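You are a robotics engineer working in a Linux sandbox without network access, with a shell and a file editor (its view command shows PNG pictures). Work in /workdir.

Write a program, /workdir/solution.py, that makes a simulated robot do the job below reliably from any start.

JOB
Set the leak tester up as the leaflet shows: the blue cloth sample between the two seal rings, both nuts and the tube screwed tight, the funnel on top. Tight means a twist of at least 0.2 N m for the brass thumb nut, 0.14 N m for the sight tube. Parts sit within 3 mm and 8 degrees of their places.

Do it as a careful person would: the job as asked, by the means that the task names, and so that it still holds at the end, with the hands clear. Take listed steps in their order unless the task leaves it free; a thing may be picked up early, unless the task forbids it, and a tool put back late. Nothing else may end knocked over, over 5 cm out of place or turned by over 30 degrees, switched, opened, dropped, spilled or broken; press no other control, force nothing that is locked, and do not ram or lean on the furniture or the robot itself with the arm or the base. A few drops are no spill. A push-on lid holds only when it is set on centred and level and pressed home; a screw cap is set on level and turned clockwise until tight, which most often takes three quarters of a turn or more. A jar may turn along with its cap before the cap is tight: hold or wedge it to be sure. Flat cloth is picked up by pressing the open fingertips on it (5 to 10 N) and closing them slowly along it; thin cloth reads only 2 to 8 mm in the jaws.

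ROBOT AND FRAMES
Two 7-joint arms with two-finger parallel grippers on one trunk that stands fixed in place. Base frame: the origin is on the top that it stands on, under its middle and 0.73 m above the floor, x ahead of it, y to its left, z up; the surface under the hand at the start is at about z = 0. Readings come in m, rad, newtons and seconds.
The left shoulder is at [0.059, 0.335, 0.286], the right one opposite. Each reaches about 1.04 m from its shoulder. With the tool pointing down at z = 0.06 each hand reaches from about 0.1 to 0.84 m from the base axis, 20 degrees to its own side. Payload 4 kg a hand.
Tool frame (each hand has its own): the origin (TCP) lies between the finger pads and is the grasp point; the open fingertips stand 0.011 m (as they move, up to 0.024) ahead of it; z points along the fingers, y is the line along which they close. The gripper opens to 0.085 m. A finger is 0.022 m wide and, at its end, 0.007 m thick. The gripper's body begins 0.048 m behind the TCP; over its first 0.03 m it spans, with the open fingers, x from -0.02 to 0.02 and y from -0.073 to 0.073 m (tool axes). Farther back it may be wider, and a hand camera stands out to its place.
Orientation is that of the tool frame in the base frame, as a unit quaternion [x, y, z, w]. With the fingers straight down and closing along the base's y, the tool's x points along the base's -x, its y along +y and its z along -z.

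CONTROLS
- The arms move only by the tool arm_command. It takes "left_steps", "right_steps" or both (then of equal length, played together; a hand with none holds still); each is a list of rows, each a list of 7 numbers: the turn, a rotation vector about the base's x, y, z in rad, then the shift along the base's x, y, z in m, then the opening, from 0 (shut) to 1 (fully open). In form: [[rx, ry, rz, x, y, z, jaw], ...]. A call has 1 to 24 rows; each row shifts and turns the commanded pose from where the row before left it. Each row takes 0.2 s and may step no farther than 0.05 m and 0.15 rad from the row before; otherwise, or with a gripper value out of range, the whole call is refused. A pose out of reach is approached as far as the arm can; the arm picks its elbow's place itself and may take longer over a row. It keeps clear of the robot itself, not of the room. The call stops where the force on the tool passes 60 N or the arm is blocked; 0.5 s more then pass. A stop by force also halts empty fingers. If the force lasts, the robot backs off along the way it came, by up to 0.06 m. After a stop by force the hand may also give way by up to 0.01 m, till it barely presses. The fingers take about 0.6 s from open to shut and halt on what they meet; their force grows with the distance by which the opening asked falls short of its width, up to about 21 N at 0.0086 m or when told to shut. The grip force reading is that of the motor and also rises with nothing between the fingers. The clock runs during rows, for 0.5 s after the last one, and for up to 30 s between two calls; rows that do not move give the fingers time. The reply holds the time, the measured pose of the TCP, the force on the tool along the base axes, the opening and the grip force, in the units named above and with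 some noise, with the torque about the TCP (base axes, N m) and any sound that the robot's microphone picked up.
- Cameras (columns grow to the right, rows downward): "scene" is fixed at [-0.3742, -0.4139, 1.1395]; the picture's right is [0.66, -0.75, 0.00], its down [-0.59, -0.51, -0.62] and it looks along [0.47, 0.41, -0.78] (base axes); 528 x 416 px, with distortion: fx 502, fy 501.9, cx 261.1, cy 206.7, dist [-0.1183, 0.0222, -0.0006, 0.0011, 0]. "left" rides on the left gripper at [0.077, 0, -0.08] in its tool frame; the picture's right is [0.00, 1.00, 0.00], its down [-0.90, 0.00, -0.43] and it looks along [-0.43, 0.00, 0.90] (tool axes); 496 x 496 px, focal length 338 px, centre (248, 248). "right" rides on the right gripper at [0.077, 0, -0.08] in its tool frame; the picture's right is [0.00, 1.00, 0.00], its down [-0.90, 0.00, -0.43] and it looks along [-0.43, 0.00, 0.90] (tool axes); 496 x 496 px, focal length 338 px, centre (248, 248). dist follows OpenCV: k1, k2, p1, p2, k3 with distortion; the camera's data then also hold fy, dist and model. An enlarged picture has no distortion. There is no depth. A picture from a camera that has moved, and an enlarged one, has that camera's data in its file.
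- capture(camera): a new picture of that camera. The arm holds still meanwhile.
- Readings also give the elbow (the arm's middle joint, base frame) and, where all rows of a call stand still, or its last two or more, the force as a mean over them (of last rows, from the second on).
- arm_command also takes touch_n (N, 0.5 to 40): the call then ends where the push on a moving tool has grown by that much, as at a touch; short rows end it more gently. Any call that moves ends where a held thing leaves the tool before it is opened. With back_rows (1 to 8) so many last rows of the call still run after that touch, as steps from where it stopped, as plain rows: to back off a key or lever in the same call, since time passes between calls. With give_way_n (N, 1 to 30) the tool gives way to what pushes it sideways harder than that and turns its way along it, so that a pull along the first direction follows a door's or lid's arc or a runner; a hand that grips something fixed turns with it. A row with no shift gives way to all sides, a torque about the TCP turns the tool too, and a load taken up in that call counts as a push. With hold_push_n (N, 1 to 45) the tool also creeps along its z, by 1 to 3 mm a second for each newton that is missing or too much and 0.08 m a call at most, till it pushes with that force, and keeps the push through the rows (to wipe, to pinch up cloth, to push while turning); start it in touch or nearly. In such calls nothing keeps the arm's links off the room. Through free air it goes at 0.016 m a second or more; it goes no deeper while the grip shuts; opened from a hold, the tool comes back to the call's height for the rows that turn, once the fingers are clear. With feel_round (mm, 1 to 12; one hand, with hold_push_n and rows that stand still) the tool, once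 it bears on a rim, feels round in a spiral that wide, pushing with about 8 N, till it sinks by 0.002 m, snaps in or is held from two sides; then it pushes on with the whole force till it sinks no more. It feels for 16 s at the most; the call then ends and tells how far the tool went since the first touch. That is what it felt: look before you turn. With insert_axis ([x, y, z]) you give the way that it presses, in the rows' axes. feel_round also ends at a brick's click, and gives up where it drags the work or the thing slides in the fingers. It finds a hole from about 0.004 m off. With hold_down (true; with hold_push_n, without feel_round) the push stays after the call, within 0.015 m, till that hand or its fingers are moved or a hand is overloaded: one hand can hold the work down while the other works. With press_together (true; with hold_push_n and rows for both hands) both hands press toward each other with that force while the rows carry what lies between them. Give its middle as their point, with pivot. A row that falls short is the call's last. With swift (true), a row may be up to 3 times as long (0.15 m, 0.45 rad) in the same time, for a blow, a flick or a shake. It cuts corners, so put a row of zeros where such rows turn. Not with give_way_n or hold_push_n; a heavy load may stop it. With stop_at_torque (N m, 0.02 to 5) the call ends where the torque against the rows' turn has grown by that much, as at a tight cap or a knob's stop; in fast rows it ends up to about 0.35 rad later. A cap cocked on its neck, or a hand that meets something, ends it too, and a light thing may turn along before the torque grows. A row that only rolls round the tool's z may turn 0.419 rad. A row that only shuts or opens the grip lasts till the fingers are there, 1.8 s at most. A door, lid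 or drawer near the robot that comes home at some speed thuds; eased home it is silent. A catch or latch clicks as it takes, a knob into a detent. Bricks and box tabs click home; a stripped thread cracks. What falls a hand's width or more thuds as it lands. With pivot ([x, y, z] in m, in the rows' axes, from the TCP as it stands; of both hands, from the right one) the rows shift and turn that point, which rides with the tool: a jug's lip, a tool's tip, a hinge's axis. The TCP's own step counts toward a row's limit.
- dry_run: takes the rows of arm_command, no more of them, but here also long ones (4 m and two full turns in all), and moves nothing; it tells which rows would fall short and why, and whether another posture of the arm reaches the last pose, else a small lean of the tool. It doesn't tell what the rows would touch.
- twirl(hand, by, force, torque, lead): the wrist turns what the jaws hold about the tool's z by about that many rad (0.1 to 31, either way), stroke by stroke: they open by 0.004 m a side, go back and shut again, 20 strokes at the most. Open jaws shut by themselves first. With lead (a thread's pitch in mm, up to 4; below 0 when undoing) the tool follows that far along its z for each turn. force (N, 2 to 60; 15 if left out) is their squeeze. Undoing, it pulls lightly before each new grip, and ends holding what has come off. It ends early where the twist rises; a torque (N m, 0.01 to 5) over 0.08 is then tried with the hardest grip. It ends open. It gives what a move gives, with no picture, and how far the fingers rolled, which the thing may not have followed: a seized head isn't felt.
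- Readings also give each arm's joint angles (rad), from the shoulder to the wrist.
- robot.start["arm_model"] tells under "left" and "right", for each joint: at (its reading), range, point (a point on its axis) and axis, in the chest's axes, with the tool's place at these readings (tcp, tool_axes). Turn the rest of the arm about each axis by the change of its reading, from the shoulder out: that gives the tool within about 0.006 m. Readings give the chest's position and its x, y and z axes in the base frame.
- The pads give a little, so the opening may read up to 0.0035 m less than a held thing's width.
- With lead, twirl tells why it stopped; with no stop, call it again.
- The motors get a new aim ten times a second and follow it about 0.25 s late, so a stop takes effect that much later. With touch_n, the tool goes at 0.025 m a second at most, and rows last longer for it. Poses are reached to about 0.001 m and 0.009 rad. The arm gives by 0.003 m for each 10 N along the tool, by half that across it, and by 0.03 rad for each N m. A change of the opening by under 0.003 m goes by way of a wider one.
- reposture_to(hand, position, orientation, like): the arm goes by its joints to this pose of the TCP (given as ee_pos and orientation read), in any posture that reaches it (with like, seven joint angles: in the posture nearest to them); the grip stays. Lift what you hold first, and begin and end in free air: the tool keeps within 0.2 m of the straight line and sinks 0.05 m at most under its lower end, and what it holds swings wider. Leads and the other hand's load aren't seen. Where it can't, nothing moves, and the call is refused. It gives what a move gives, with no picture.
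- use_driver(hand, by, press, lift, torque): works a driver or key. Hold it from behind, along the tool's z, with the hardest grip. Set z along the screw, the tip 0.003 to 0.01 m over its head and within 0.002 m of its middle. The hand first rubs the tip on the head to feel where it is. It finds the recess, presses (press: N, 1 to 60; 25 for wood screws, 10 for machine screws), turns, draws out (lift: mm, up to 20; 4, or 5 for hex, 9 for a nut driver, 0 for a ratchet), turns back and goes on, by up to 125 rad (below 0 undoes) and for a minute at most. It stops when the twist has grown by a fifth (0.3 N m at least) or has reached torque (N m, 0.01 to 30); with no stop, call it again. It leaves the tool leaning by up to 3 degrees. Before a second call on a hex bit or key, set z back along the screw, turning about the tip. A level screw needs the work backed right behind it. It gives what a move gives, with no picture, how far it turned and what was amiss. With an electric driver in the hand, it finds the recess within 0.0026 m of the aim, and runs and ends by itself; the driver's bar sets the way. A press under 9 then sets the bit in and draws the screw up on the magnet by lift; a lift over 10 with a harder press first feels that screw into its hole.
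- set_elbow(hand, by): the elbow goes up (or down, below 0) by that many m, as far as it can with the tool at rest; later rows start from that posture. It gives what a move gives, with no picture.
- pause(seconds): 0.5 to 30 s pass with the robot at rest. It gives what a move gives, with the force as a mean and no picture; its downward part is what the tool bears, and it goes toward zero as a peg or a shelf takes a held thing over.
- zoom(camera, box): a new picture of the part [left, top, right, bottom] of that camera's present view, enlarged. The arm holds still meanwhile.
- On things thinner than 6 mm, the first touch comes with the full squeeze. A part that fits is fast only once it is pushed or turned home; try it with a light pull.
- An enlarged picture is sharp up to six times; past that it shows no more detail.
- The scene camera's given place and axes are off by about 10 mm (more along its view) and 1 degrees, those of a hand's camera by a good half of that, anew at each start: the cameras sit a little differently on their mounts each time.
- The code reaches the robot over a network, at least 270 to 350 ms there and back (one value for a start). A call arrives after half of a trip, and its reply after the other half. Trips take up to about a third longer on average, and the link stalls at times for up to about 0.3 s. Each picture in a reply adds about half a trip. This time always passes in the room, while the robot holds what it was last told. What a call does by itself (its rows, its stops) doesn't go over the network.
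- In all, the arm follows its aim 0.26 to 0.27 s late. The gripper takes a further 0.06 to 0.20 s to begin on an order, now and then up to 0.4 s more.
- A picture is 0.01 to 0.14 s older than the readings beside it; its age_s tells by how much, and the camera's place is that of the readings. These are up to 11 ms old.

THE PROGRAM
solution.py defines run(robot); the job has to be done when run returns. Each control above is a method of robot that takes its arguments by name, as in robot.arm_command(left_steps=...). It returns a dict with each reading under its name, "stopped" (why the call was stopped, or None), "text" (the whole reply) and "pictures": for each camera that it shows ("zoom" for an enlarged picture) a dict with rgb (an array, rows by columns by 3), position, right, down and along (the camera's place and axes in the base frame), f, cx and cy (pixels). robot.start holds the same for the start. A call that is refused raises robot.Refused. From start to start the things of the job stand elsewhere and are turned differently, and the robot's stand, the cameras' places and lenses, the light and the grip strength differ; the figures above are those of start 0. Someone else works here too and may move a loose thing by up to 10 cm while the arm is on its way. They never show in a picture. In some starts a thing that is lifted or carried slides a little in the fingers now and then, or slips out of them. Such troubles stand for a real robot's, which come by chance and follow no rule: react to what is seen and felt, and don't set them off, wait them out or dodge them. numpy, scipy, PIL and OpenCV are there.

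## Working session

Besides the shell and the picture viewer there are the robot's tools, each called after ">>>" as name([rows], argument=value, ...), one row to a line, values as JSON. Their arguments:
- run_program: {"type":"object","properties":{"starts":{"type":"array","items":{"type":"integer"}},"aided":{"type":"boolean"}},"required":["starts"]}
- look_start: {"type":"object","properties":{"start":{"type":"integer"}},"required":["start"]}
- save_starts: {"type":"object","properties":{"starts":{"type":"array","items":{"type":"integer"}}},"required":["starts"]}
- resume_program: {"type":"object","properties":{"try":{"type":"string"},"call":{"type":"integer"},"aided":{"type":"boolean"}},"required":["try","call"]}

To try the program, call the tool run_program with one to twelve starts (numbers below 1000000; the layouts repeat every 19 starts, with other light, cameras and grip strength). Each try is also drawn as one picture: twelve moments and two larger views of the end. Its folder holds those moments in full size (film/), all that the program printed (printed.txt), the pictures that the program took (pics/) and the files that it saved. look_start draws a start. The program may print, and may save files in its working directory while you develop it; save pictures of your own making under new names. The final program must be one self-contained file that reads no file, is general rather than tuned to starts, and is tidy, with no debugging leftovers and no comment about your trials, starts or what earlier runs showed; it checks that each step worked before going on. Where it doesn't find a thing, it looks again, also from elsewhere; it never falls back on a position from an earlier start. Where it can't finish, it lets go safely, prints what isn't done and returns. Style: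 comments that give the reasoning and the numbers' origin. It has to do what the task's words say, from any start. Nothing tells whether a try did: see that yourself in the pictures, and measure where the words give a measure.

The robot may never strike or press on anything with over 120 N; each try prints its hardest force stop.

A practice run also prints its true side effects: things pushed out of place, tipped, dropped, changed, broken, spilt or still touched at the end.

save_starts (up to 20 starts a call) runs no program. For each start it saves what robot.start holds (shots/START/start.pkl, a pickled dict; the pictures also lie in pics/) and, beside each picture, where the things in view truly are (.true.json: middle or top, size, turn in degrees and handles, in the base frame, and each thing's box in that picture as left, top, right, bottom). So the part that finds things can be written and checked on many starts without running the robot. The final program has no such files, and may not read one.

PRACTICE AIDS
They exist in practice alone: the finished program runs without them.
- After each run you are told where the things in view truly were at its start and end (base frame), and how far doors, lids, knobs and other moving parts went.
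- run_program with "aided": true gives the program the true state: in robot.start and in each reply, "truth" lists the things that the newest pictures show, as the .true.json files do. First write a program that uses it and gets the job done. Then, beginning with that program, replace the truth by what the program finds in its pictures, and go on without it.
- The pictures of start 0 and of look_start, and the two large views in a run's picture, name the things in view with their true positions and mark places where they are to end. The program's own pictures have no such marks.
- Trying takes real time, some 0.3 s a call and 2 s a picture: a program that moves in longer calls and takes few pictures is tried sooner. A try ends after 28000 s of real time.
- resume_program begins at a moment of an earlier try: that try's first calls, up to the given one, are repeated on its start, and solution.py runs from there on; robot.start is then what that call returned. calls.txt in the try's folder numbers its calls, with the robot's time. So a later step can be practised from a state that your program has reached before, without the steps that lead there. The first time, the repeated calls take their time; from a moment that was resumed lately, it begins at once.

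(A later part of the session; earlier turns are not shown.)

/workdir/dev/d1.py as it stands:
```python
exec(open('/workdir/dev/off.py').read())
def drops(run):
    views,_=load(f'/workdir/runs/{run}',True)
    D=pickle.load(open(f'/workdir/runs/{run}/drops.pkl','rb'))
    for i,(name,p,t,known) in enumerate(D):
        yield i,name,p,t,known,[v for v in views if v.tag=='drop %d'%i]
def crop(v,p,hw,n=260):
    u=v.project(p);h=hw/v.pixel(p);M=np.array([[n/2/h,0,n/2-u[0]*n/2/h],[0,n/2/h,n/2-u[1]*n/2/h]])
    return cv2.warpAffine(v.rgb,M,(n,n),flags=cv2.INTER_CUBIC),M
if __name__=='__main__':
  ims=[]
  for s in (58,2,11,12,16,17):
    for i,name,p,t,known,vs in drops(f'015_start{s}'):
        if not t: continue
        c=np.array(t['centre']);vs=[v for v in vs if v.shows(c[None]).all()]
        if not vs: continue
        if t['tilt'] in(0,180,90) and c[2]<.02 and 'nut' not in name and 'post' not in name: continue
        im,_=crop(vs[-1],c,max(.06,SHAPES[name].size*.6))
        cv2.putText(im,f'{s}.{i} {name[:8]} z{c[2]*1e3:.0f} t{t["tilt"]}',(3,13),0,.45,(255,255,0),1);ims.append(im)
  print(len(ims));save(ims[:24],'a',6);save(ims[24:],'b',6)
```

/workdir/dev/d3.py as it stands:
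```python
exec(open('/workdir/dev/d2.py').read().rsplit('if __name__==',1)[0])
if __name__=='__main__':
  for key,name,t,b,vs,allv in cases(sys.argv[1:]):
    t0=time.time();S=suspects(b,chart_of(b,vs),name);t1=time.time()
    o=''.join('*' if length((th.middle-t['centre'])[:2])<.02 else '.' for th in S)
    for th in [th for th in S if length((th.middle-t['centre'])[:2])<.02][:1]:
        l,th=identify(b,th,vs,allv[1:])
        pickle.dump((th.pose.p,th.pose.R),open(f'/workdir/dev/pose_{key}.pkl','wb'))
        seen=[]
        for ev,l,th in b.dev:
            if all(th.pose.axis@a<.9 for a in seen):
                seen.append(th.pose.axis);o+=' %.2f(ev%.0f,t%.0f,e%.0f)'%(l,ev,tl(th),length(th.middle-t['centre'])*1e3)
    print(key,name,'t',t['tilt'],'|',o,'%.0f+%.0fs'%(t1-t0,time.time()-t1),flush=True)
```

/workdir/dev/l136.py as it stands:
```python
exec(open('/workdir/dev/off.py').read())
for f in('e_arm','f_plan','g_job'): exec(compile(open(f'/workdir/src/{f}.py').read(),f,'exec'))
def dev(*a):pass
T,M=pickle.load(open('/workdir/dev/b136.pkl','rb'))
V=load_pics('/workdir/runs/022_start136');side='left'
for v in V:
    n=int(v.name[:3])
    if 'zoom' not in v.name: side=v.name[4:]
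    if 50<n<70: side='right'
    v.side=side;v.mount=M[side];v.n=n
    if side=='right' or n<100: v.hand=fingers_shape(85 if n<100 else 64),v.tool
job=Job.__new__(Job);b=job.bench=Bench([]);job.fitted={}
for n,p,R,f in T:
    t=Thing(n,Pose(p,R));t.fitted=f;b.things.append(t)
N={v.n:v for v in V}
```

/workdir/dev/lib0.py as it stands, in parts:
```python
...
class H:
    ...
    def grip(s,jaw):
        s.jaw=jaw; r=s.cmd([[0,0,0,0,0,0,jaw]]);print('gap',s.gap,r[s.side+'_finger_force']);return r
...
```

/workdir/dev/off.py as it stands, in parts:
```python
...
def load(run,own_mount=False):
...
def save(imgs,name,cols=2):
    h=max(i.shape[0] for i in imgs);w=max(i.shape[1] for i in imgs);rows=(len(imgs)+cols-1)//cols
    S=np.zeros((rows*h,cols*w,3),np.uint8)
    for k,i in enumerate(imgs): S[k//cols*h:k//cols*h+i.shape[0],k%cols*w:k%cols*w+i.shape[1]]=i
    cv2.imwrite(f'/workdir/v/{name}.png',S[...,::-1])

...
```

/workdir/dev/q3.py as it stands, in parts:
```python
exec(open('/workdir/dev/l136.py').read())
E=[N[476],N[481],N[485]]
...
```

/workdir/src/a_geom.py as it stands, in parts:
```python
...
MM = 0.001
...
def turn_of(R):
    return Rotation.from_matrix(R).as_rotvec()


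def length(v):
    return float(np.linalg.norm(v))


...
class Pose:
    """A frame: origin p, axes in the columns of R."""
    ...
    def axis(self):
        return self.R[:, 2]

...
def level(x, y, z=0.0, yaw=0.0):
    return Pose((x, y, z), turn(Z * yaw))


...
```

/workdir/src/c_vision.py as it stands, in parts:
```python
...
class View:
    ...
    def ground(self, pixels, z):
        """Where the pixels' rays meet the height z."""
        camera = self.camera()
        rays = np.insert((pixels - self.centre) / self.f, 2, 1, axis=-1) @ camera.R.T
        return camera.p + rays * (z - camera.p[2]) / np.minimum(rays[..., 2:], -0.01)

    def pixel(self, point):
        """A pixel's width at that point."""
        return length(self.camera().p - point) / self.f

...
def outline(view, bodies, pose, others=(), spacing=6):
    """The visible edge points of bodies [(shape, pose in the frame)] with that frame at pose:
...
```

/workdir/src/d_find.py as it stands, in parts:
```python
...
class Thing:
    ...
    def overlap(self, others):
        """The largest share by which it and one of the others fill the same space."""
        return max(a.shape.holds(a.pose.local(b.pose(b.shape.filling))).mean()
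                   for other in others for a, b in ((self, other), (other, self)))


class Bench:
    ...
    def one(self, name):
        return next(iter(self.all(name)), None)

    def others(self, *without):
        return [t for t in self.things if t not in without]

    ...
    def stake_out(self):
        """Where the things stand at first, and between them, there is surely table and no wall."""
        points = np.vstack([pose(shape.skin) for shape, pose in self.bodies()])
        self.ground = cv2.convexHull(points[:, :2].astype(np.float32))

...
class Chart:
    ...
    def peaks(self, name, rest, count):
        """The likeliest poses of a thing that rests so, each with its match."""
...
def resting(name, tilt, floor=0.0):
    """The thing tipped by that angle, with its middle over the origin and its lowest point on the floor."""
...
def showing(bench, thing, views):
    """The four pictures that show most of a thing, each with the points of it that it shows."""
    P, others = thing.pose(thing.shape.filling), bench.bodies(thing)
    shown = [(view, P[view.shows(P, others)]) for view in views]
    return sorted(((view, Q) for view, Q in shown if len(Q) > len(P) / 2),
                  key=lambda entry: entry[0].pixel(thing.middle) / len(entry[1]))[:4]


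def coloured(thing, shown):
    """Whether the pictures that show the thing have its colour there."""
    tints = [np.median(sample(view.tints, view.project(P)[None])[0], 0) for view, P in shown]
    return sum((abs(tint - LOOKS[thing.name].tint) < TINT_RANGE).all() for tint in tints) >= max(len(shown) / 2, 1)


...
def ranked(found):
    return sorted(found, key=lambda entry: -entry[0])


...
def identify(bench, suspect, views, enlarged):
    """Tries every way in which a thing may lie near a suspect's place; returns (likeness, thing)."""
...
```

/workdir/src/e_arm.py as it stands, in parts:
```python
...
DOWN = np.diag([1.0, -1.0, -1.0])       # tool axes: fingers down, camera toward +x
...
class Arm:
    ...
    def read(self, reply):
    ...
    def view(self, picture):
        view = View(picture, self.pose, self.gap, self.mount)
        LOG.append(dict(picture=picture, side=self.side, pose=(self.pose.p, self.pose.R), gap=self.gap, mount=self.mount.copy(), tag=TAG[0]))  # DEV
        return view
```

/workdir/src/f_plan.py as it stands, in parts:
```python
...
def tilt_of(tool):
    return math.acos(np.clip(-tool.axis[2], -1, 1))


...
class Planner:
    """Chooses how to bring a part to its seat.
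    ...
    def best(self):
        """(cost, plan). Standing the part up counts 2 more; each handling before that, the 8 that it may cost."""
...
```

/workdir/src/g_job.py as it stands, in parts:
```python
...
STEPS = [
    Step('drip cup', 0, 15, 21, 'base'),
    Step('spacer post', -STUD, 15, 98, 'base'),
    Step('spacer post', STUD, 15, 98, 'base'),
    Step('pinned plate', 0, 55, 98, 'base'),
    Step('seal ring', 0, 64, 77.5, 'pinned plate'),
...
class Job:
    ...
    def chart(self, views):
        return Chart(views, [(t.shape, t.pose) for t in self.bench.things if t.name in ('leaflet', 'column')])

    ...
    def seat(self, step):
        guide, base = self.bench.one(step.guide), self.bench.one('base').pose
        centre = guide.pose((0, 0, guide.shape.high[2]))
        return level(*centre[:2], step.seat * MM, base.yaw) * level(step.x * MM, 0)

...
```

View /workdir/v/q3.png

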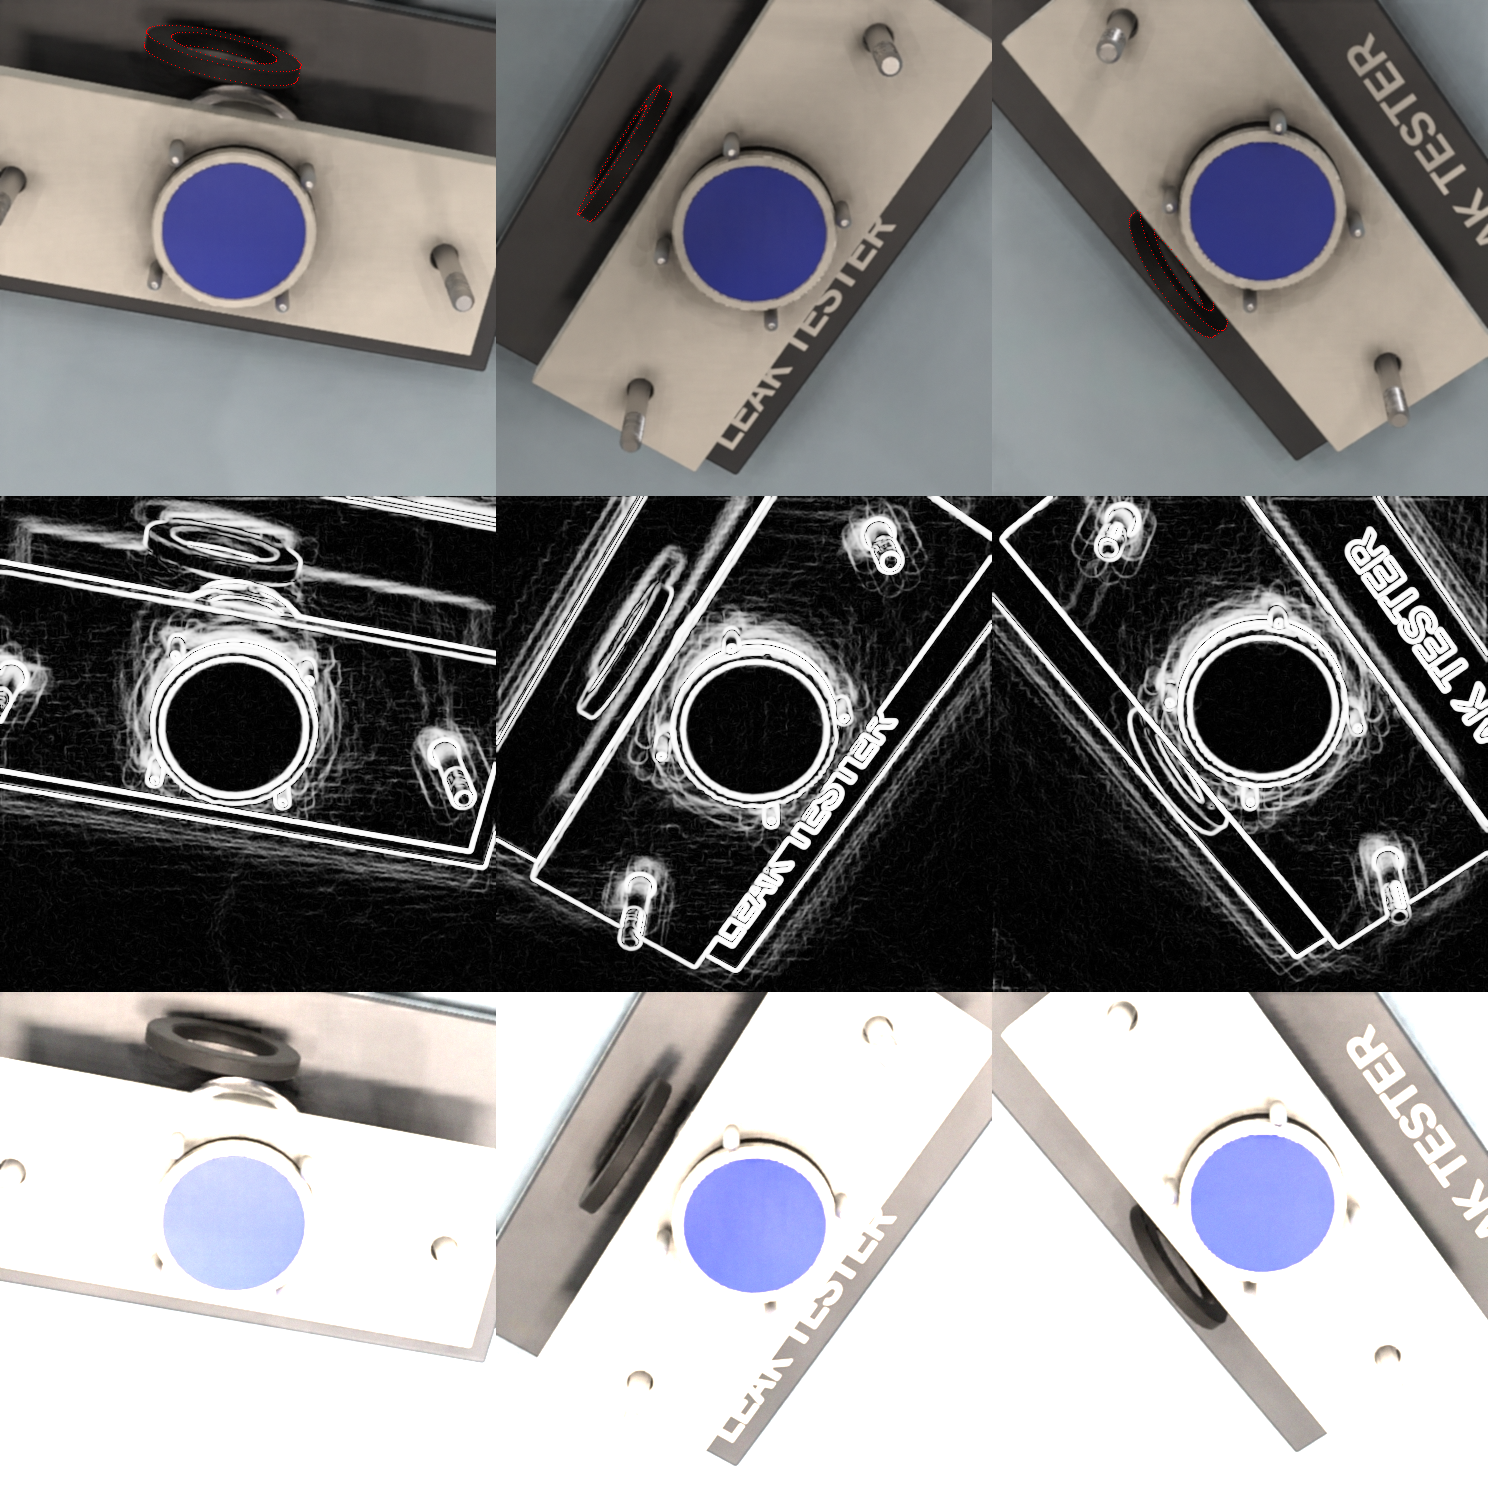

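```bash
cd /workdir && cat dev/m_drop.py | head -60; ls dev; ls runs/015*/ runs/016*/ | head -60; grep -a -h -o "examined \[[^|]*" runs/01[678]*/printed.txt runs/02[01]*/printed.txt | wc -l; grep -a -h "SLIP" runs/01[678]*/printed.txt | cut -c1-260 | sed 's/  */ /g' | head -50
```

```text
NOTES=[]
def run(robot):
    robot=spy(robot)
    np.set_printoptions(suppress=True,linewidth=200,legacy='1.25')
    job=Job(robot);DROPS=[]
    seed=int(abs(robot.start['pictures']['left']['rgb'].astype(int).sum()))%100000
    rng=np.random.default_rng(seed)
    follow=Arm.follow
    def logged(arm,poses,*a,**k):
        follow(arm,poses,*a,**k)
        if len(poses)>8: print('\nJ',arm.side,arm.pose.p.round(2),np.round(arm.joints,2),(arm.elbow-arm.shoulder).round(2),end=' ')
        if abs(arm.joints[0])>2.3 and arm.pose.p[2]>.28 and arm.jaw>0:
            like=[0,.3,-.7,1.5,.2,1.4,arm.joints[6]]
            try:
                r=robot.reposture_to(hand=arm.side,position=list(map(float,arm.pose.p)),orientation=list(map(float,Rotation.from_matrix(arm.pose.R).as_quat())),like=like)
                arm.read(r);print('\nREPOSTURE',r['text'],np.round(arm.joints,2));NOTES.append('rep %s'%np.round(arm.joints,1))
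            except robot.Refused as e: print('\nREFUSED',e);NOTES.append('refused')
    Arm.follow=logged
    try:
        job.survey()
        n=int(rng.choice([1,3,4]))
        for step in STEPS[:n]:
            job.part=None;job.persist(step,job.attempt,lambda: step in job.fitted)
        gone=[]
        base=job.bench.one('base').pose
        order=[s for s in STEPS[n:]]
        for step in order:
          for again in range(2 if step.name in('pinned plate','socket plate','funnel') else 1):
            try:
                loose=[t for t in job.bench.all(step.name) if not t.fitted and t not in gone]
                if not loose: continue
                seat=base*level(step.x*MM,0,step.seat*MM)
                cost,job.plan,job.part=min([(*Planner(job.bench,job.arms,t,seat).best(),t) for t in loose],key=lambda p:p[0])
                if not job.plan: continue
                job.part.pose=job.plan.pose;job.use(job.plan.arm);TAG[0]='pick';job.pick();arm=job.arm
                high=(max(step.entry,98)+20)*MM
                if step.name=='funnel': high=rng.uniform(.12,.24)
                d=unit((arm.pose.p-seat.p)*(1,1,0));far=length((arm.pose.p-seat.p)[:2])
                r=rng.uniform(0.0,0.1) if rng.random()<.6 else rng.uniform(0.1,max(far,.11))
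                goal=Pose(seat.p*(1,1,0)+d*(r+.03)+Z*(high+.03),arm.pose.R)
                if not job.travel_near([goal.moved(Z*h,Z*a) for h in(0,.02) for a in(0,.5,-.5,1,-1)],.008): print('stay')
                arm.jaw=1.0
                arm.play([[0,0,0,*map(float,-d*.02),0.0],[0,0,0,*map(float,-d*.02),1.0],[0,0,0,*map(float,-d*.02),1.0]]+arm.still(6))
                job.part.pose,job.in_hand=job.carried(),None
                job.bench.things.remove(job.part)
                job.rise(.03)
                TAG[0]='drop %d'%len(DROPS);k=len(TRUTHS)
                known=[(t.name,t.pose.p,t.pose.R,t.fitted) for t in job.bench.things]
                views=job.close_views(job.part.middle)
                def truth():
                    c=[t for _,ts in TRUTHS[k:] for t in ts if NAMES.get(t['name'],t['name'])==step.name and all(length(o.middle-t['centre'])>.012 for o in job.bench.all(step.name))]
                    return c[-1] if c else None
                if not truth(): views+=job.look_round(LOOKOUTS)
                t=truth()
                if t:
                    views+=[v for tw in(0.0,) for v in job.look_at(np.array(t['centre']),.3,tw,0,.12)]
                    t=truth()
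                DROPS.append((step.name,job.part.pose.p,t,known))
                ok=job.recognise(views,[step.name])
b136.pkl
c1.py
c2.py
cal1.py
cal2.py
d1.py
d2.py
d3.py
d4.py
d5.py
d6.py
devlog.py
dims.py
e1.py
e2.py
e3.py
e4.py
e5.py
ed.py
f0.py
f1.py
f2.py
f3.py
f4.py
f5.py
k1.py
k2.py
k3.py
k4.py
k5.py
k6.py
l136.py
lib0.py
m_drop.py
m_rec.py
m_t2.py
m_t3.py
m_tq.py
main.py
off.py
p1.py
p2.py
p3.py
pl.py
pose_11.0.pkl
pose_11.1.pkl
pose_11.10.pkl
pose_11.11.pkl
pose_11.2.pkl
pose_11.3.pkl
pose_11.4.pkl
pose_11.5.pkl
pose_11.6.pkl
pose_11.7.pkl
pose_11.8.pkl
pose_11.9.pkl
pose_12.0.pkl
pose_12.1.pkl
pose_12.2.pkl
pose_12.3.pkl
pose_12.4.pkl
pose_12.5.pkl
pose_12.6.pkl
pose_12.7.pkl
pose_12.8.pkl
pose_12.9.pkl
pose_16.0.pkl
pose_16.1.pkl
pose_16.10.pkl
pose_16.2.pkl
pose_16.3.pkl
pose_16.4.pkl
pose_16.5.pkl
pose_16.6.pkl
pose_16.7.pkl
pose_16.8.pkl
pose_16.9.pkl
pose_17.0.pkl
pose_17.1.pkl
pose_17.2.pkl
pose_17.3.pkl
pose_17.4.pkl
pose_17.5.pkl
pose_17.6.pkl
pose_17.7.pkl
pose_2.0.pkl
pose_2.1.pkl
pose_2.10.pkl
pose_2.2.pkl
pose_2.3.pkl
pose_2.4.pkl
pose_2.5.pkl
pose_2.6.pkl
pose_2.7.pkl
pose_2.9.pkl
pose_58.0.pkl
pose_58.1.pkl
pose_58.2.pkl
pose_58.3.pkl
pose_58.4.pkl
pose_58.5.pkl
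pose_58.6.pkl
pose_58.7.pkl
pose_58.8.pkl
q1.py
q2.py
q3.py
r1.py
s1.py
sv.py
t1.py
t2.py
t3.py
t4.py
t5.py
t6.py
t7.py
v1.py
v2.py
v3.py
runs/015_start11/:
calls.txt
drops.pkl
film
film.png
log.pkl
pics
printed.txt
solution.py

runs/015_start12/:
calls.txt
drops.pkl
film
film.png
log.pkl
pics
printed.txt
solution.py

runs/015_start16/:
calls.txt
drops.pkl
film
film.png
log.pkl
pics
printed.txt
solution.py

runs/015_start17/:
calls.txt
drops.pkl
film
film.png
log.pkl
pics
printed.txt
solution.py

runs/015_start2/:
calls.txt
drops.pkl
film
film.png
log.pkl
pics
printed.txt
solution.py

runs/015_start58/:
calls.txt
drops.pkl
film
film.png
log.pkl
pics
printed.txt
solution.py

109
SLIP spacer post [0.313 0.033 0.097] from base 0.159 | spacer post: the fingers are empty
SLIP sample hoop [0.2 0.005 0.112] from base 0.105 | sample hoop: the fingers are empty
SLIP socket plate [0.578 0.367 0.056] from base 0.484 | socket plate: the fingers are empty
SLIP thumb nut [0.236 0.165 0.115] from base 0.087 | thumb nut: the fingers are empty
SLIP sight tube [0.171 0.105 0.12 ] from base 0.001 | sight tube: the fingers are empty
SLIP drip cup [0.401 0.13 0.07 ] from base 0.177 | drip cup: the fingers are empty
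SLIP pinned plate [0.425 0.25 0.04 ] from base 0.188 | pinned plate: the fingers are empty
SLIP seal ring [0.258 0.187 0.113] from base 0.027 | seal ring: the fingers are empty
SLIP seal ring [0.224 0.05 0.008] from base 0.159 | seal ring: the fingers are empty
SLIP socket plate [0.449 0.339 0.049] from base 0.245 | socket plate: the fingers are empty
SLIP thumb nut [0.184 0.192 0.104] from base 0.060 | thumb nut: the fingers are empty
SLIP spacer post [0.263 0.062 0.118] from base 0.057 | spacer post: the fingers are empty
SLIP spacer post [0.24 0.18 0.108] from base 0.074 | spacer post: the fingers are empty
SLIP pinned plate [0.281 0.117 0.103] from base 0.001 | pinned plate: the fingers are empty
SLIP sample hoop [0.28 0.117 0.131] from base 0.000 | sample hoop: the fingers are empty
SLIP seal ring [0.28 0.116 0.116] from base 0.001 | seal ring: the fingers are empty
SLIP socket plate [0.281 0.119 0.118] from base 0.002 | socket plate: the fingers are empty
SLIP spacer post [0.313 0.033 0.096] from base 0.159 | spacer post: the fingers are empty
SLIP sample hoop [0.199 0.007 0.114] from base 0.104 | sample hoop: the fingers are empty
SLIP socket plate [0.579 0.369 0.054] from base 0.485 | socket plate: the fingers are empty
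SLIP thumb nut [0.118 0.134 0.119] from base 0.060 | thumb nut: the fingers are empty
SLIP sight tube [0.171 0.104 0.105] from base 0.001 | sight tube: the fingers are empty
SLIP drip cup [0.243 0.208 0.061] from base 0.001 | drip cup: the fingers are empty
SLIP spacer post [0.21 0.186 0.112] from base 0.040 | spacer post: the fingers are empty
SLIP seal ring [0.243 0.209 0.118] from base 0.001 | seal ring: the fingers are empty
SLIP seal ring [0.225 0.05 0.04 ] from base 0.159 | seal ring: the fingers are empty
SLIP sight tube [ 0.371 -0.082 0.098] from base 0.317 | sight tube: the fingers are empty
SLIP funnel [ 0.314 -0.208 0.067] from base 0.423 | funnel: the fingers are empty
SLIP drip cup [0.24 0.132 0.071] from base 0.004 | drip cup: the fingers are empty
SLIP spacer post [0.253 0.069 0.12 ] from base 0.060 | spacer post: the fingers are empty
SLIP spacer post [0.233 0.188 0.118] from base 0.060 | spacer post: the fingers are empty
SLIP pinned plate [0.345 0.315 0.073] from base 0.212 | pinned plate: the fingers are empty
SLIP seal ring [0.245 0.129 0.118] from base 0.002 | seal ring: the fingers are empty
SLIP sample hoop [0.268 0.046 0.132] from base 0.086 | sample hoop: the fingers are empty
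SLIP socket plate [0.445 0.307 0.074] from base 0.270 | socket plate: the fingers are empty
SLIP thumb nut [0.253 0.069 0.104] from base 0.060 | thumb nut: the fingers are empty
SLIP thumb nut [0.234 0.188 0.104] from base 0.061 | thumb nut: the fingers are empty
SLIP funnel [ 0.264 -0.119 0.155] from base 0.249 | funnel: the fingers are empty
```

```bash
cd /workdir && cat dev/d6.py; sed -n 60,80p dev/m_drop.py; python3 - <<'EOF'
import pickle,glob,numpy as np
for f in sorted(glob.glob('/workdir/runs/015_*/drops.pkl')):
    D=pickle.load(open(f,'rb'))
    for i,(n,p,t,known) in enumerate(D):
        b=[k for k in known if k[0]=='base'][0]
        if t:
            l=(np.array(t['centre'])-b[1])@b[2]
            if abs(l[0])<.13 and abs(l[1])<.09: print(f[18:25],i,n,(l*1e3).round(),'fitted',sum(k[3] for k in known), {k:v for k,v in t.items() if k in('size','tilt','foot_top_z')})
EOF
```

```text
exec(open('/workdir/dev/d2.py').read().rsplit('if __name__==',1)[0])
ims=[]
for key,name,t,b,vs,allv in cases(sys.argv[1:]):
    print(key,name,t['centre'],t['tilt'],len(vs),len(allv))
    c=np.array(t['centre'])
    sel=[v for v in allv if v.shows(c[None])[0]][-3:]
    print(len(sel))
    for v in sel:
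        im=v.rgb.copy();u=v.project(c);cv2.circle(im,tuple(map(int,u)),30,(255,0,0),1);ims.append(cv2.resize(im,(496,496)))
from PIL import Image
while len(ims)%3: ims.append(ims[0]*0)
Image.fromarray(np.vstack([np.hstack(ims[i:i+3]) for i in range(0,len(ims),3)])).save('/workdir/v/a.png')
                ok=job.recognise(views,[step.name])
                print('\nDROP',step.name,'r %.2f'%r,t and (t['centre'],t['tilt'],t['foot_top_z']),ok)
                NOTES.append('%s %s %s'%(step.name[:8],t and (round(t['centre'][2]*1e3),t['tilt']),'+' if ok else '-'))
                if not ok and t:
                    job.part.pose=level(*t['centre'])*resting(step.name,np.radians(t['tilt']),-.01);job.bench.things.append(job.part);gone.append(job.part)
                elif ok and not again and 'plate' not in step.name and step.name!='funnel': gone.append(job.bench.all(step.name)[-1])
            except Trouble as e:
                print('TROUBLE',e);NOTES.append(str(e)[:40]);job.recover()
                if job.in_hand: job.let_go(WIDE)
        job.clear_away()
    except BaseException: NOTES.append(traceback.format_exc()[-400:]); print(traceback.format_exc())
    print('\n'+' '*2400+'; '.join(NOTES))
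    pickle.dump(DROPS,open('drops.pkl','wb'))
    dump()
start11 0 spacer post [-83.  74.   9.] fitted 1 {'size': [0.018, 0.018, 0.04], 'tilt': 90, 'foot_top_z': [-0.003, 0.021]}
start11 2 pinned plate [114.  33.  23.] fitted 1 {'size': [0.15, 0.056, 0.022], 'tilt': 9, 'foot_top_z': [0.0, 0.047]}
start11 3 pinned plate [82. 26. 26.] fitted 1 {'size': [0.15, 0.056, 0.022], 'tilt': 0, 'foot_top_z': [0.015, 0.038]}
start11 4 seal ring [-5. -0. 44.] fitted 1 {'size': [0.044, 0.044, 0.005], 'tilt': 0, 'foot_top_z': [0.041, 0.046]}
start11 5 sample hoop [-50. -35.  18.] fitted 1 {'size': [0.044, 0.044, 0.005], 'tilt': 0, 'foot_top_z': [0.015, 0.02]}
start11 8 socket plate [-1. -1. 56.] fitted 1 {'size': [0.15, 0.056, 0.021], 'tilt': 0, 'foot_top_z': [0.046, 0.067]}
start11 9 sight tube [-112.  -42.   70.] fitted 1 {'size': [0.03, 0.03, 0.14], 'tilt': 0, 'foot_top_z': [0.0, 0.14]}
start11 11 funnel [-122.   38.   19.] fitted 1 {'size': [0.056, 0.056, 0.044], 'tilt': 62, 'foot_top_z': [-0.021, 0.06]}
start12 0 pinned plate [20. 72. 21.] fitted 3 {'size': [0.15, 0.056, 0.022], 'tilt': 21, 'foot_top_z': [0.0, 0.041]}
start12 5 thumb nut [  5. -70.   7.] fitted 3 {'size': [0.027, 0.027, 0.014], 'tilt': 180, 'foot_top_z': [0.0, 0.014]}
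start16 0 spacer post [-68. -14.  35.] fitted 1 {'size': [0.018, 0.018, 0.04], 'tilt': 0, 'foot_top_z': [0.015, 0.055]}
start16 5 seal ring [-23.  36.  37.] fitted 1 {'size': [0.044, 0.044, 0.005], 'tilt': 90, 'foot_top_z': [0.015, 0.059]}
start16 7 thumb nut [-87. -69.   7.] fitted 1 {'size': [0.027, 0.027, 0.014], 'tilt': 180, 'foot_top_z': [0.0, 0.014]}
start17 0 seal ring [-68. -21.  35.] fitted 3 {'size': [0.044, 0.044, 0.005], 'tilt': 58, 'foot_top_z': [0.012, 0.058]}
start17 1 sample hoop [-29. -40.  18.] fitted 3 {'size': [0.044, 0.044, 0.005], 'tilt': 180, 'foot_top_z': [0.015, 0.02]}
start17 4 thumb nut [-36.  -7.  25.] fitted 3 {'size': [0.027, 0.027, 0.014], 'tilt': 165, 'foot_top_z': [0.014, 0.037]}
start17 7 funnel [23. 84. 19.] fitted 3 {'size': [0.056, 0.056, 0.044], 'tilt': 63, 'foot_top_z': [-0.026, 0.064]}
start2/ 1 pinned plate [127.  53.  22.] fitted 3 {'size': [0.15, 0.056, 0.022], 'tilt': 8, 'foot_top_z': [0.0, 0.044]}
start2/ 2 seal ring [-39. -46.  18.] fitted 3 {'size': [0.044, 0.044, 0.005], 'tilt': 180, 'foot_top_z': [0.015, 0.02]}
start2/ 3 sample hoop [-33. -34.  23.] fitted 3 {'size': [0.044, 0.044, 0.005], 'tilt': 1, 'foot_top_z': [0.02, 0.026]}
start2/ 4 seal ring [-114.  -27.   10.] fitted 3 {'size': [0.044, 0.044, 0.005], 'tilt': 159, 'foot_top_z': [-0.001, 0.021]}
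start2/ 9 funnel [-46. -43.  47.] fitted 3 {'size': [0.056, 0.056, 0.044], 'tilt': 0, 'foot_top_z': [0.025, 0.069]}
start2/ 10 funnel [-30. -21.  47.] fitted 3 {'size': [0.056, 0.056, 0.044], 'tilt': 3, 'foot_top_z': [0.023, 0.07]}
start58 0 seal ring [-16.  18.  67.] fitted 4 {'size': [0.044, 0.044, 0.005], 'tilt': 0, 'foot_top_z': [0.064, 0.069]}
start58 3 socket plate [-21. -88.  20.] fitted 4 {'size': [0.15, 0.056, 0.021], 'tilt': 9, 'foot_top_z': [0.0, 0.041]}
start58 4 socket plate [-21. -90.  11.] fitted 4 {'size': [0.15, 0.056, 0.021], 'tilt': 0, 'foot_top_z': [0.0, 0.021]}
start58 6 thumb nut [-59. -72.  16.] fitted 4 {'size': [0.027, 0.027, 0.014], 'tilt': 0, 'foot_top_z': [0.009, 0.023]}
start58 7 sight tube [-113.   86.   70.] fitted 4 {'size': [0.03, 0.03, 0.14], 'tilt': 0, 'foot_top_z': [0.0, 0.14]}
start58 8 funnel [-15.  70.  27.] fitted 4 {'size': [0.056, 0.056, 0.044], 'tilt': 86, 'foot_top_z': [-0.013, 0.067]}
```

```bash
cd /workdir && cat dev/d2.py; cat dev/d5.py
```

```text
# current find on the drop data
exec(open('/workdir/dev/off.py').read())
exec(open('/workdir/dev/d1.py').read().split('\n',1)[1].split('if __name')[0])
def cases(sel=None):
  for s in (58,2,11,12,16,17):
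    if sel and not any(x.split('.')[0]==str(s) for x in sel): continue
    for i,name,p,t,known,vs in drops(f'015_start{s}'):
        if not t or (sel and f'{s}.{i}' not in sel and str(s) not in sel): continue
        b=Bench([])
        for n,pp,R,f in known:
            th=Thing(n,Pose(pp,R));th.fitted=f;b.things.append(th)
        yield f'{s}.{i}',name,t,b,vs[:-1] if vs[-1].f>400 else vs,vs
def chart_of(b,vs): return Chart(vs,[(t.shape,t.pose) for t in b.things if t.name in('leaflet','column')])
def tl(th): return np.degrees(np.arccos(np.clip(th.pose.axis[2],-1,1)))
if __name__=='__main__':
  for key,name,t,b,vs,allv in cases(sys.argv[1:]):
    t0=time.time();n=len(b.things);find(b,chart_of(b,vs),name,1)
    o=f'{key} {name} z{t["centre"][2]*1e3:.0f} t{t["tilt"]} views {len(vs)}:'
    for th in b.things[n:]: o+=f' err {((th.middle-t["centre"])*1e3).round()} tilt {tl(th):.0f} like {th.dev[0]:.2f} chart {th.dev[1]:.2f}'
    if len(b.things)==n: o+=' NONE '+str([(round(m,2),round(length(th.middle-t['centre'])*1e3)) for m,th in sorted(b.dev,key=lambda e:-e[0])[:2]])
    print(o,'%.0fs'%(time.time()-t0),flush=True)
exec(open('/workdir/dev/d3.py').read().rsplit('if __name__==',1)[0])
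ims=[]
for key,name,t,b,vs,allv in cases(sys.argv[1:]):
    for l,th in suspects(b,chart_of(b,vs),name)[:3]:
        v=showing(b,th,vs)[0][0] if showing(b,th,vs) else vs[0]
        im,M=crop(v,th.middle,max(.05,th.shape.size*.6));P,px,n=outline(v,[(th.shape,Pose())],th.pose,b.bodies(),3)
        for p in px: cv2.circle(im,tuple((M@np.r_[p,1]).astype(int).tolist()),1,(255,0,0),-1)
        cv2.putText(im,f'{key} {l:.2f} n{len(showing(b,th,vs))} t{tl(th):.0f} z{th.middle[2]*1e3:.0f}',(3,13),0,.45,(255,255,0),1);ims.append(im)
save(ims,'a',6)
```

```bash
cd /workdir && cat > dev/q4.py <<'EOF'
exec(open('/workdir/dev/l136.py').read())
import copy
def unexplained(view,bodies,w=1.2):
    _,px,_=outline(view,[(s,p) for s,p in bodies],Pose(),spacing=2)
    mask=np.ones(view.size[::-1],np.float32);mask[tuple(px.round().astype(int).T[::-1])]=0
    r=int(round(w*MM/view.pixel(view.ground(view.centre,.03))))+1
    return cv2.erode(mask,cv2.getStructuringElement(cv2.MORPH_ELLIPSE,(2*r+1,2*r+1)))
def blanked(view,bodies):
    v=copy.copy(view);v.field=view.field*unexplained(view,bodies)[...,None];return v
TINT_RANGE=.8,.25,.4
if __name__=='__main__':
  B=[(t.shape,t.pose) for t in b.things if t.name not in('leaflet','column')]
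  for views in([N[469],N[472]],[N[k] for k in(469,475,480,484,489,497)]):
    ch=job.chart(views);t0=time.time();ch.masks=[m*unexplained(v,B) for m,v in zip(ch.masks,views)];print(time.time()-t0)
    for tilt in(0,50,70,90):
        pk=ranked([p for fl in np.arange(0,.1,.011) for p in ch.peaks('seal ring',resting('seal ring',np.radians(tilt),fl),5)])
        print(len(views),tilt,[(round(m,2),(t.middle*1e3).round().tolist(),round(t.overlap(b.things),2)) for m,t in pk[:4]])
        print('   true:',[(i,round(m,2),(t.middle*1e3).round().tolist(),coloured(t,showing(b,t,views))) for i,(m,t) in enumerate(pk) if length(t.middle-(.291,.112,.037))<.015][:2])
  t=Thing('seal ring',level(.288,.108)*resting('seal ring',math.pi/2,.02))
  W=[blanked(N[k],B) for k in(475,480,484)];E=[blanked(N[k],B) for k in(476,481,485)]
  for w in(W,E):
    t0=time.time();m,r=identify(b,t,w,E);print(m,r.middle*1e3,r.pose.axis,time.time()-t0)
  save([np.repeat((np.linalg.norm(v.field,axis=2)*255).astype(np.uint8)[...,None],3,2) for v in W+E],'q4',3)
EOF
time OMP_NUM_THREADS=1 python3 dev/q4.py
```

```text
0.3760335445404053
2 0 [(0.51, [348.0, 297.0, 14.0], np.float64(0.08)), (0.49, [348.0, 288.0, 25.0], np.float64(0.0)), (0.48, [351.0, 282.0, 36.0], np.float64(0.0)), (0.48, [351.0, 276.0, 47.0], np.float64(0.0))]
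   true: []
2 50 [(0.46, [348.0, 294.0, 18.0], np.float64(0.08)), (0.45, [351.0, 288.0, 29.0], np.float64(0.0)), (0.45, [351.0, 282.0, 40.0], np.float64(0.0)), (0.42, [351.0, 276.0, 51.0], np.float64(0.0))]
   true: [(13, 0.37, [294.0, 111.0, 51.0], np.True_), (14, 0.37, [291.0, 111.0, 40.0], np.True_)]
2 70 [(0.53, [294.0, 105.0, 54.0], np.float64(0.0)), (0.51, [213.0, 99.0, 21.0], np.float64(0.24)), (0.51, [117.0, -6.0, 120.0], np.float64(0.0)), (0.51, [213.0, 96.0, 32.0], np.float64(0.05))]
   true: [(15, 0.49, [297.0, 111.0, 32.0], np.True_), (22, 0.48, [294.0, 108.0, 43.0], np.True_)]
2 90 [(0.65, [342.0, 60.0, 121.0], np.float64(0.0)), (0.65, [273.0, -9.0, 110.0], np.float64(0.0)), (0.63, [-84.0, -198.0, 22.0], np.float64(0.0)), (0.62, [-66.0, -186.0, 33.0], np.float64(0.0))]
   true: [(9, 0.61, [303.0, 111.0, 33.0], np.True_)]
1.0589141845703125
6 0 [(0.59, [348.0, 297.0, 14.0], np.float64(0.08)), (0.58, [348.0, 303.0, 3.0], np.float64(0.0)), (0.52, [348.0, 291.0, 25.0], np.float64(0.0)), (0.52, [258.0, 99.0, 80.0], np.float64(0.0))]
   true: []
6 50 [(0.53, [348.0, 294.0, 18.0], np.float64(0.08)), (0.48, [348.0, 291.0, 29.0], np.float64(0.0)), (0.43, [348.0, 285.0, 40.0], np.float64(0.0)), (0.39, [264.0, 93.0, 95.0], np.float64(0.0))]
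   true: [(18, 0.34, [288.0, 114.0, 51.0], np.True_), (19, 0.34, [288.0, 111.0, 29.0], np.True_)]
6 70 [(0.54, [210.0, 96.0, 32.0], np.float64(0.05)), (0.54, [75.0, 9.0, 21.0], np.float64(0.0)), (0.54, [291.0, 108.0, 54.0], np.float64(0.0)), (0.53, [291.0, 105.0, 43.0], np.float64(0.0))]
   true: [(3, 0.53, [291.0, 105.0, 43.0], np.True_), (12, 0.5, [291.0, 108.0, 32.0], np.True_)]
6 90 [(0.66, [297.0, 111.0, 22.0], np.float64(0.23)), (0.65, [177.0, 579.0, 22.0], np.float64(0.0)), (0.64, [177.0, 561.0, 33.0], np.float64(0.0)), (0.63, [15.0, -294.0, 44.0], np.float64(0.0))]
   true: [(6, 0.63, [297.0, 111.0, 33.0], np.True_)]
0.2837938480972796 [295.14 113.29  32.44] [-0.98 -0.1   0.19] 10.60247540473938
0.3391818477636174 [287.88 105.84  33.63] [-0.98 -0.1   0.17] 17.30938220024109
real	0m55.165s
user	0m56.277s
sys	0m1.676s
```

View /workdir/v/q4.png

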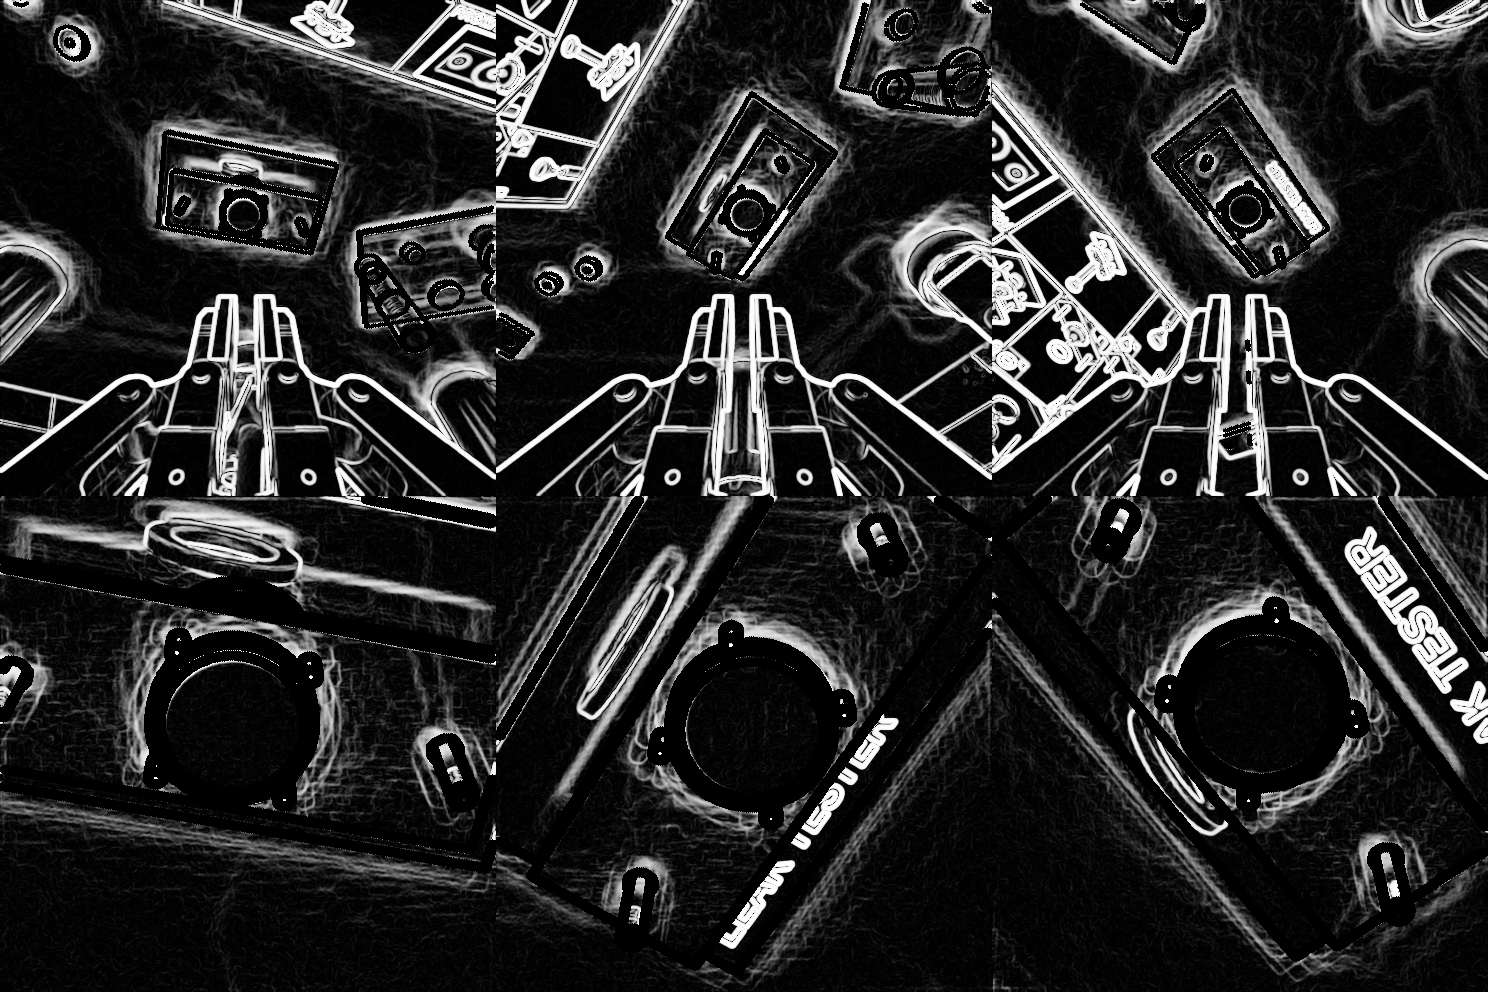

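```bash
cd /workdir && cat dev/p2.py | head -30; cat > dev/q5.py <<'EOF'
exec(open('/workdir/dev/l136.py').read())
class R: start=pickle.load(open('/workdir/shots/3/start.pkl','rb'))
arms=[Arm(R,'left'),Arm(R,'right')];b.stake_out()
base=b.one('base').pose
def T(x,y,yaw,tilt,floor=.015): return Thing('seal ring',base*level(x*MM,y*MM,0,np.radians(yaw))*resting('seal ring',np.radians(tilt),floor))
for args in[(-10,38,90,90),(-10,38,-90,90),(10,-38,90,90),(-23,36,60,90),(-23,40,120,90),(35,45,0,90),(85,20,0,90),(85,20,90,90),(0,45,90,70),(0,45,90,50),(-30,42,0,0),(35,-40,0,0),(-35,35,0,0),(0,48,0,0),(0,70,90,25,0),(0,80,0,0,0),(0,60,90,90,0),(80,35,0,0)]:
    t=T(*args);b.things.append(t);t0=time.time()
    c,p=Planner(b,arms,t,job.seat(STEPS[6])).best()
    print(args,'ov %.2f'%t.overlap(b.others(t)),'%.1f'%c,p and (p.arm.side,'lean %.1f'%turn_of(p.grip.R@DOWN)[1],'tilt %.1f'%tilt_of(p.pose*p.grip),p.play,p.rest and p.rest.axis.round(1)),'%.0fs'%(time.time()-t0),flush=True)
    b.things.remove(t)
EOF
time OMP_NUM_THREADS=1 python3 dev/q5.py
```

```text
# planner on the dropped poses
exec(open('/workdir/dev/pl.py').read())
src=open('/workdir/dev/d2.py').read().rsplit('if __name__==',1)[0].split('\n',2)[2]
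exec(src)
def sim(job,step,t):
    o=''
    seat=job.bench.one('base').pose*level(step.x*MM,0,step.seat*MM)
    for k in range(5):
        pl=Planner(job.bench,job.arms,t,seat);cost,plan=pl.best()
        if not plan: return o+'NONE'+'(no takers)'*(not pl.takers)
        arm,pose,grip,play,rest=plan
        o+='%s%.1f'%(arm.side[0],cost)
        for a in job.arms: a.parked=a is not arm
        if not rest: return o
        o+='/%.1f%s%s>'%(turn_of(grip.R@DOWN)[1],'n'*(play<WIDE),'R%.1f'%(pose*grip).R[2,1]*int(abs((pose*grip).R[2,1])>.1))
        t.pose=at_rest(job.bench,t,pl.spot_for(arm,grip,rest)[1]);o+='[%.0f]'%tl(t)
    return o+'LOOP'
if __name__=='__main__':
  for key,name,t,b,vs,allv in cases(sys.argv[1:]):
    f=f'/workdir/dev/pose_{key}.pkl'
    if not os.path.exists(f): continue
    job=Job(R(int(key.split('.')[0])%19));job.bench=b;b.stake_out()
    th=Thing(name,Pose(*pickle.load(open(f,'rb'))))
    if length(th.middle-t['centre'])>.006: continue
    b.things.append(th);t0=time.time()
    step=[s for s in STEPS if s.name==name][-1]
    print(key,name,'t%.0f z%.0f'%(tl(th),th.middle[2]*1e3),sim(job,step,th),'%.0fs'%(time.time()-t0),flush=True)
(-10, 38, 90, 90) ov 0.00 12.1 ('right', 'lean -1.2', 'tilt 0.4', 0.008, array([0.8, 0. , 0.6])) 4s
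(-10, 38, -90, 90) ov 0.00 inf None 3s
(10, -38, 90, 90) ov 0.00 inf None 3s
(-23, 36, 60, 90) ov 0.00 inf None 4s
(-23, 40, 120, 90) ov 0.00 17.8 ('left', 'lean 0.7', 'tilt 0.9', 0.016, array([0., 0., 1.])) 3s
(35, 45, 0, 90) ov 0.00 inf None 2s
(85, 20, 0, 90) ov 0.00 7.0 ('left', 'lean -0.8', 'tilt 0.8', 0.016, array([0., 0., 1.])) 2s
(85, 20, 90, 90) ov 0.00 inf None 4s
(0, 45, 90, 70) ov 0.00 5.0 ('right', 'lean -0.7', 'tilt 0.5', 0.016, array([0., 0., 1.])) 4s
(0, 45, 90, 50) ov 0.00 4.6 ('right', 'lean -0.7', 'tilt 0.2', 0.016, array([0., 0., 1.])) 5s
(-30, 42, 0, 0) ov 0.00 7.9 ('right', 'lean -0.7', 'tilt 0.7', 0.016, array([0., 0., 1.])) 10s
(35, -40, 0, 0) ov 0.00 inf None 7s
(-35, 35, 0, 0) ov 0.00 inf None 7s
(0, 48, 0, 0) ov 0.00 2.5 ('left', 'lean 0.0', 'tilt 0.0', 0.016, None) 1s
(0, 70, 90, 25, 0) ov 0.00 2.4 ('right', 'lean 0.0', 'tilt 0.4', 0.016, None) 1s
(0, 80, 0, 0, 0) ov 0.00 0.4 ('left', 'lean 0.0', 'tilt 0.0', 0.016, None) 0s
(0, 60, 90, 90, 0) ov 0.00 13.2 ('right', 'lean -1.2', 'tilt 0.4', 0.008, array([0.8, 0. , 0.6])) 4s
(80, 35, 0, 0) ov 0.00 0.3 ('left', 'lean 0.0', 'tilt 0.0', 0.016, None) 0s
real	1m8.698s
user	1m7.853s
sys	0m0.757s
```

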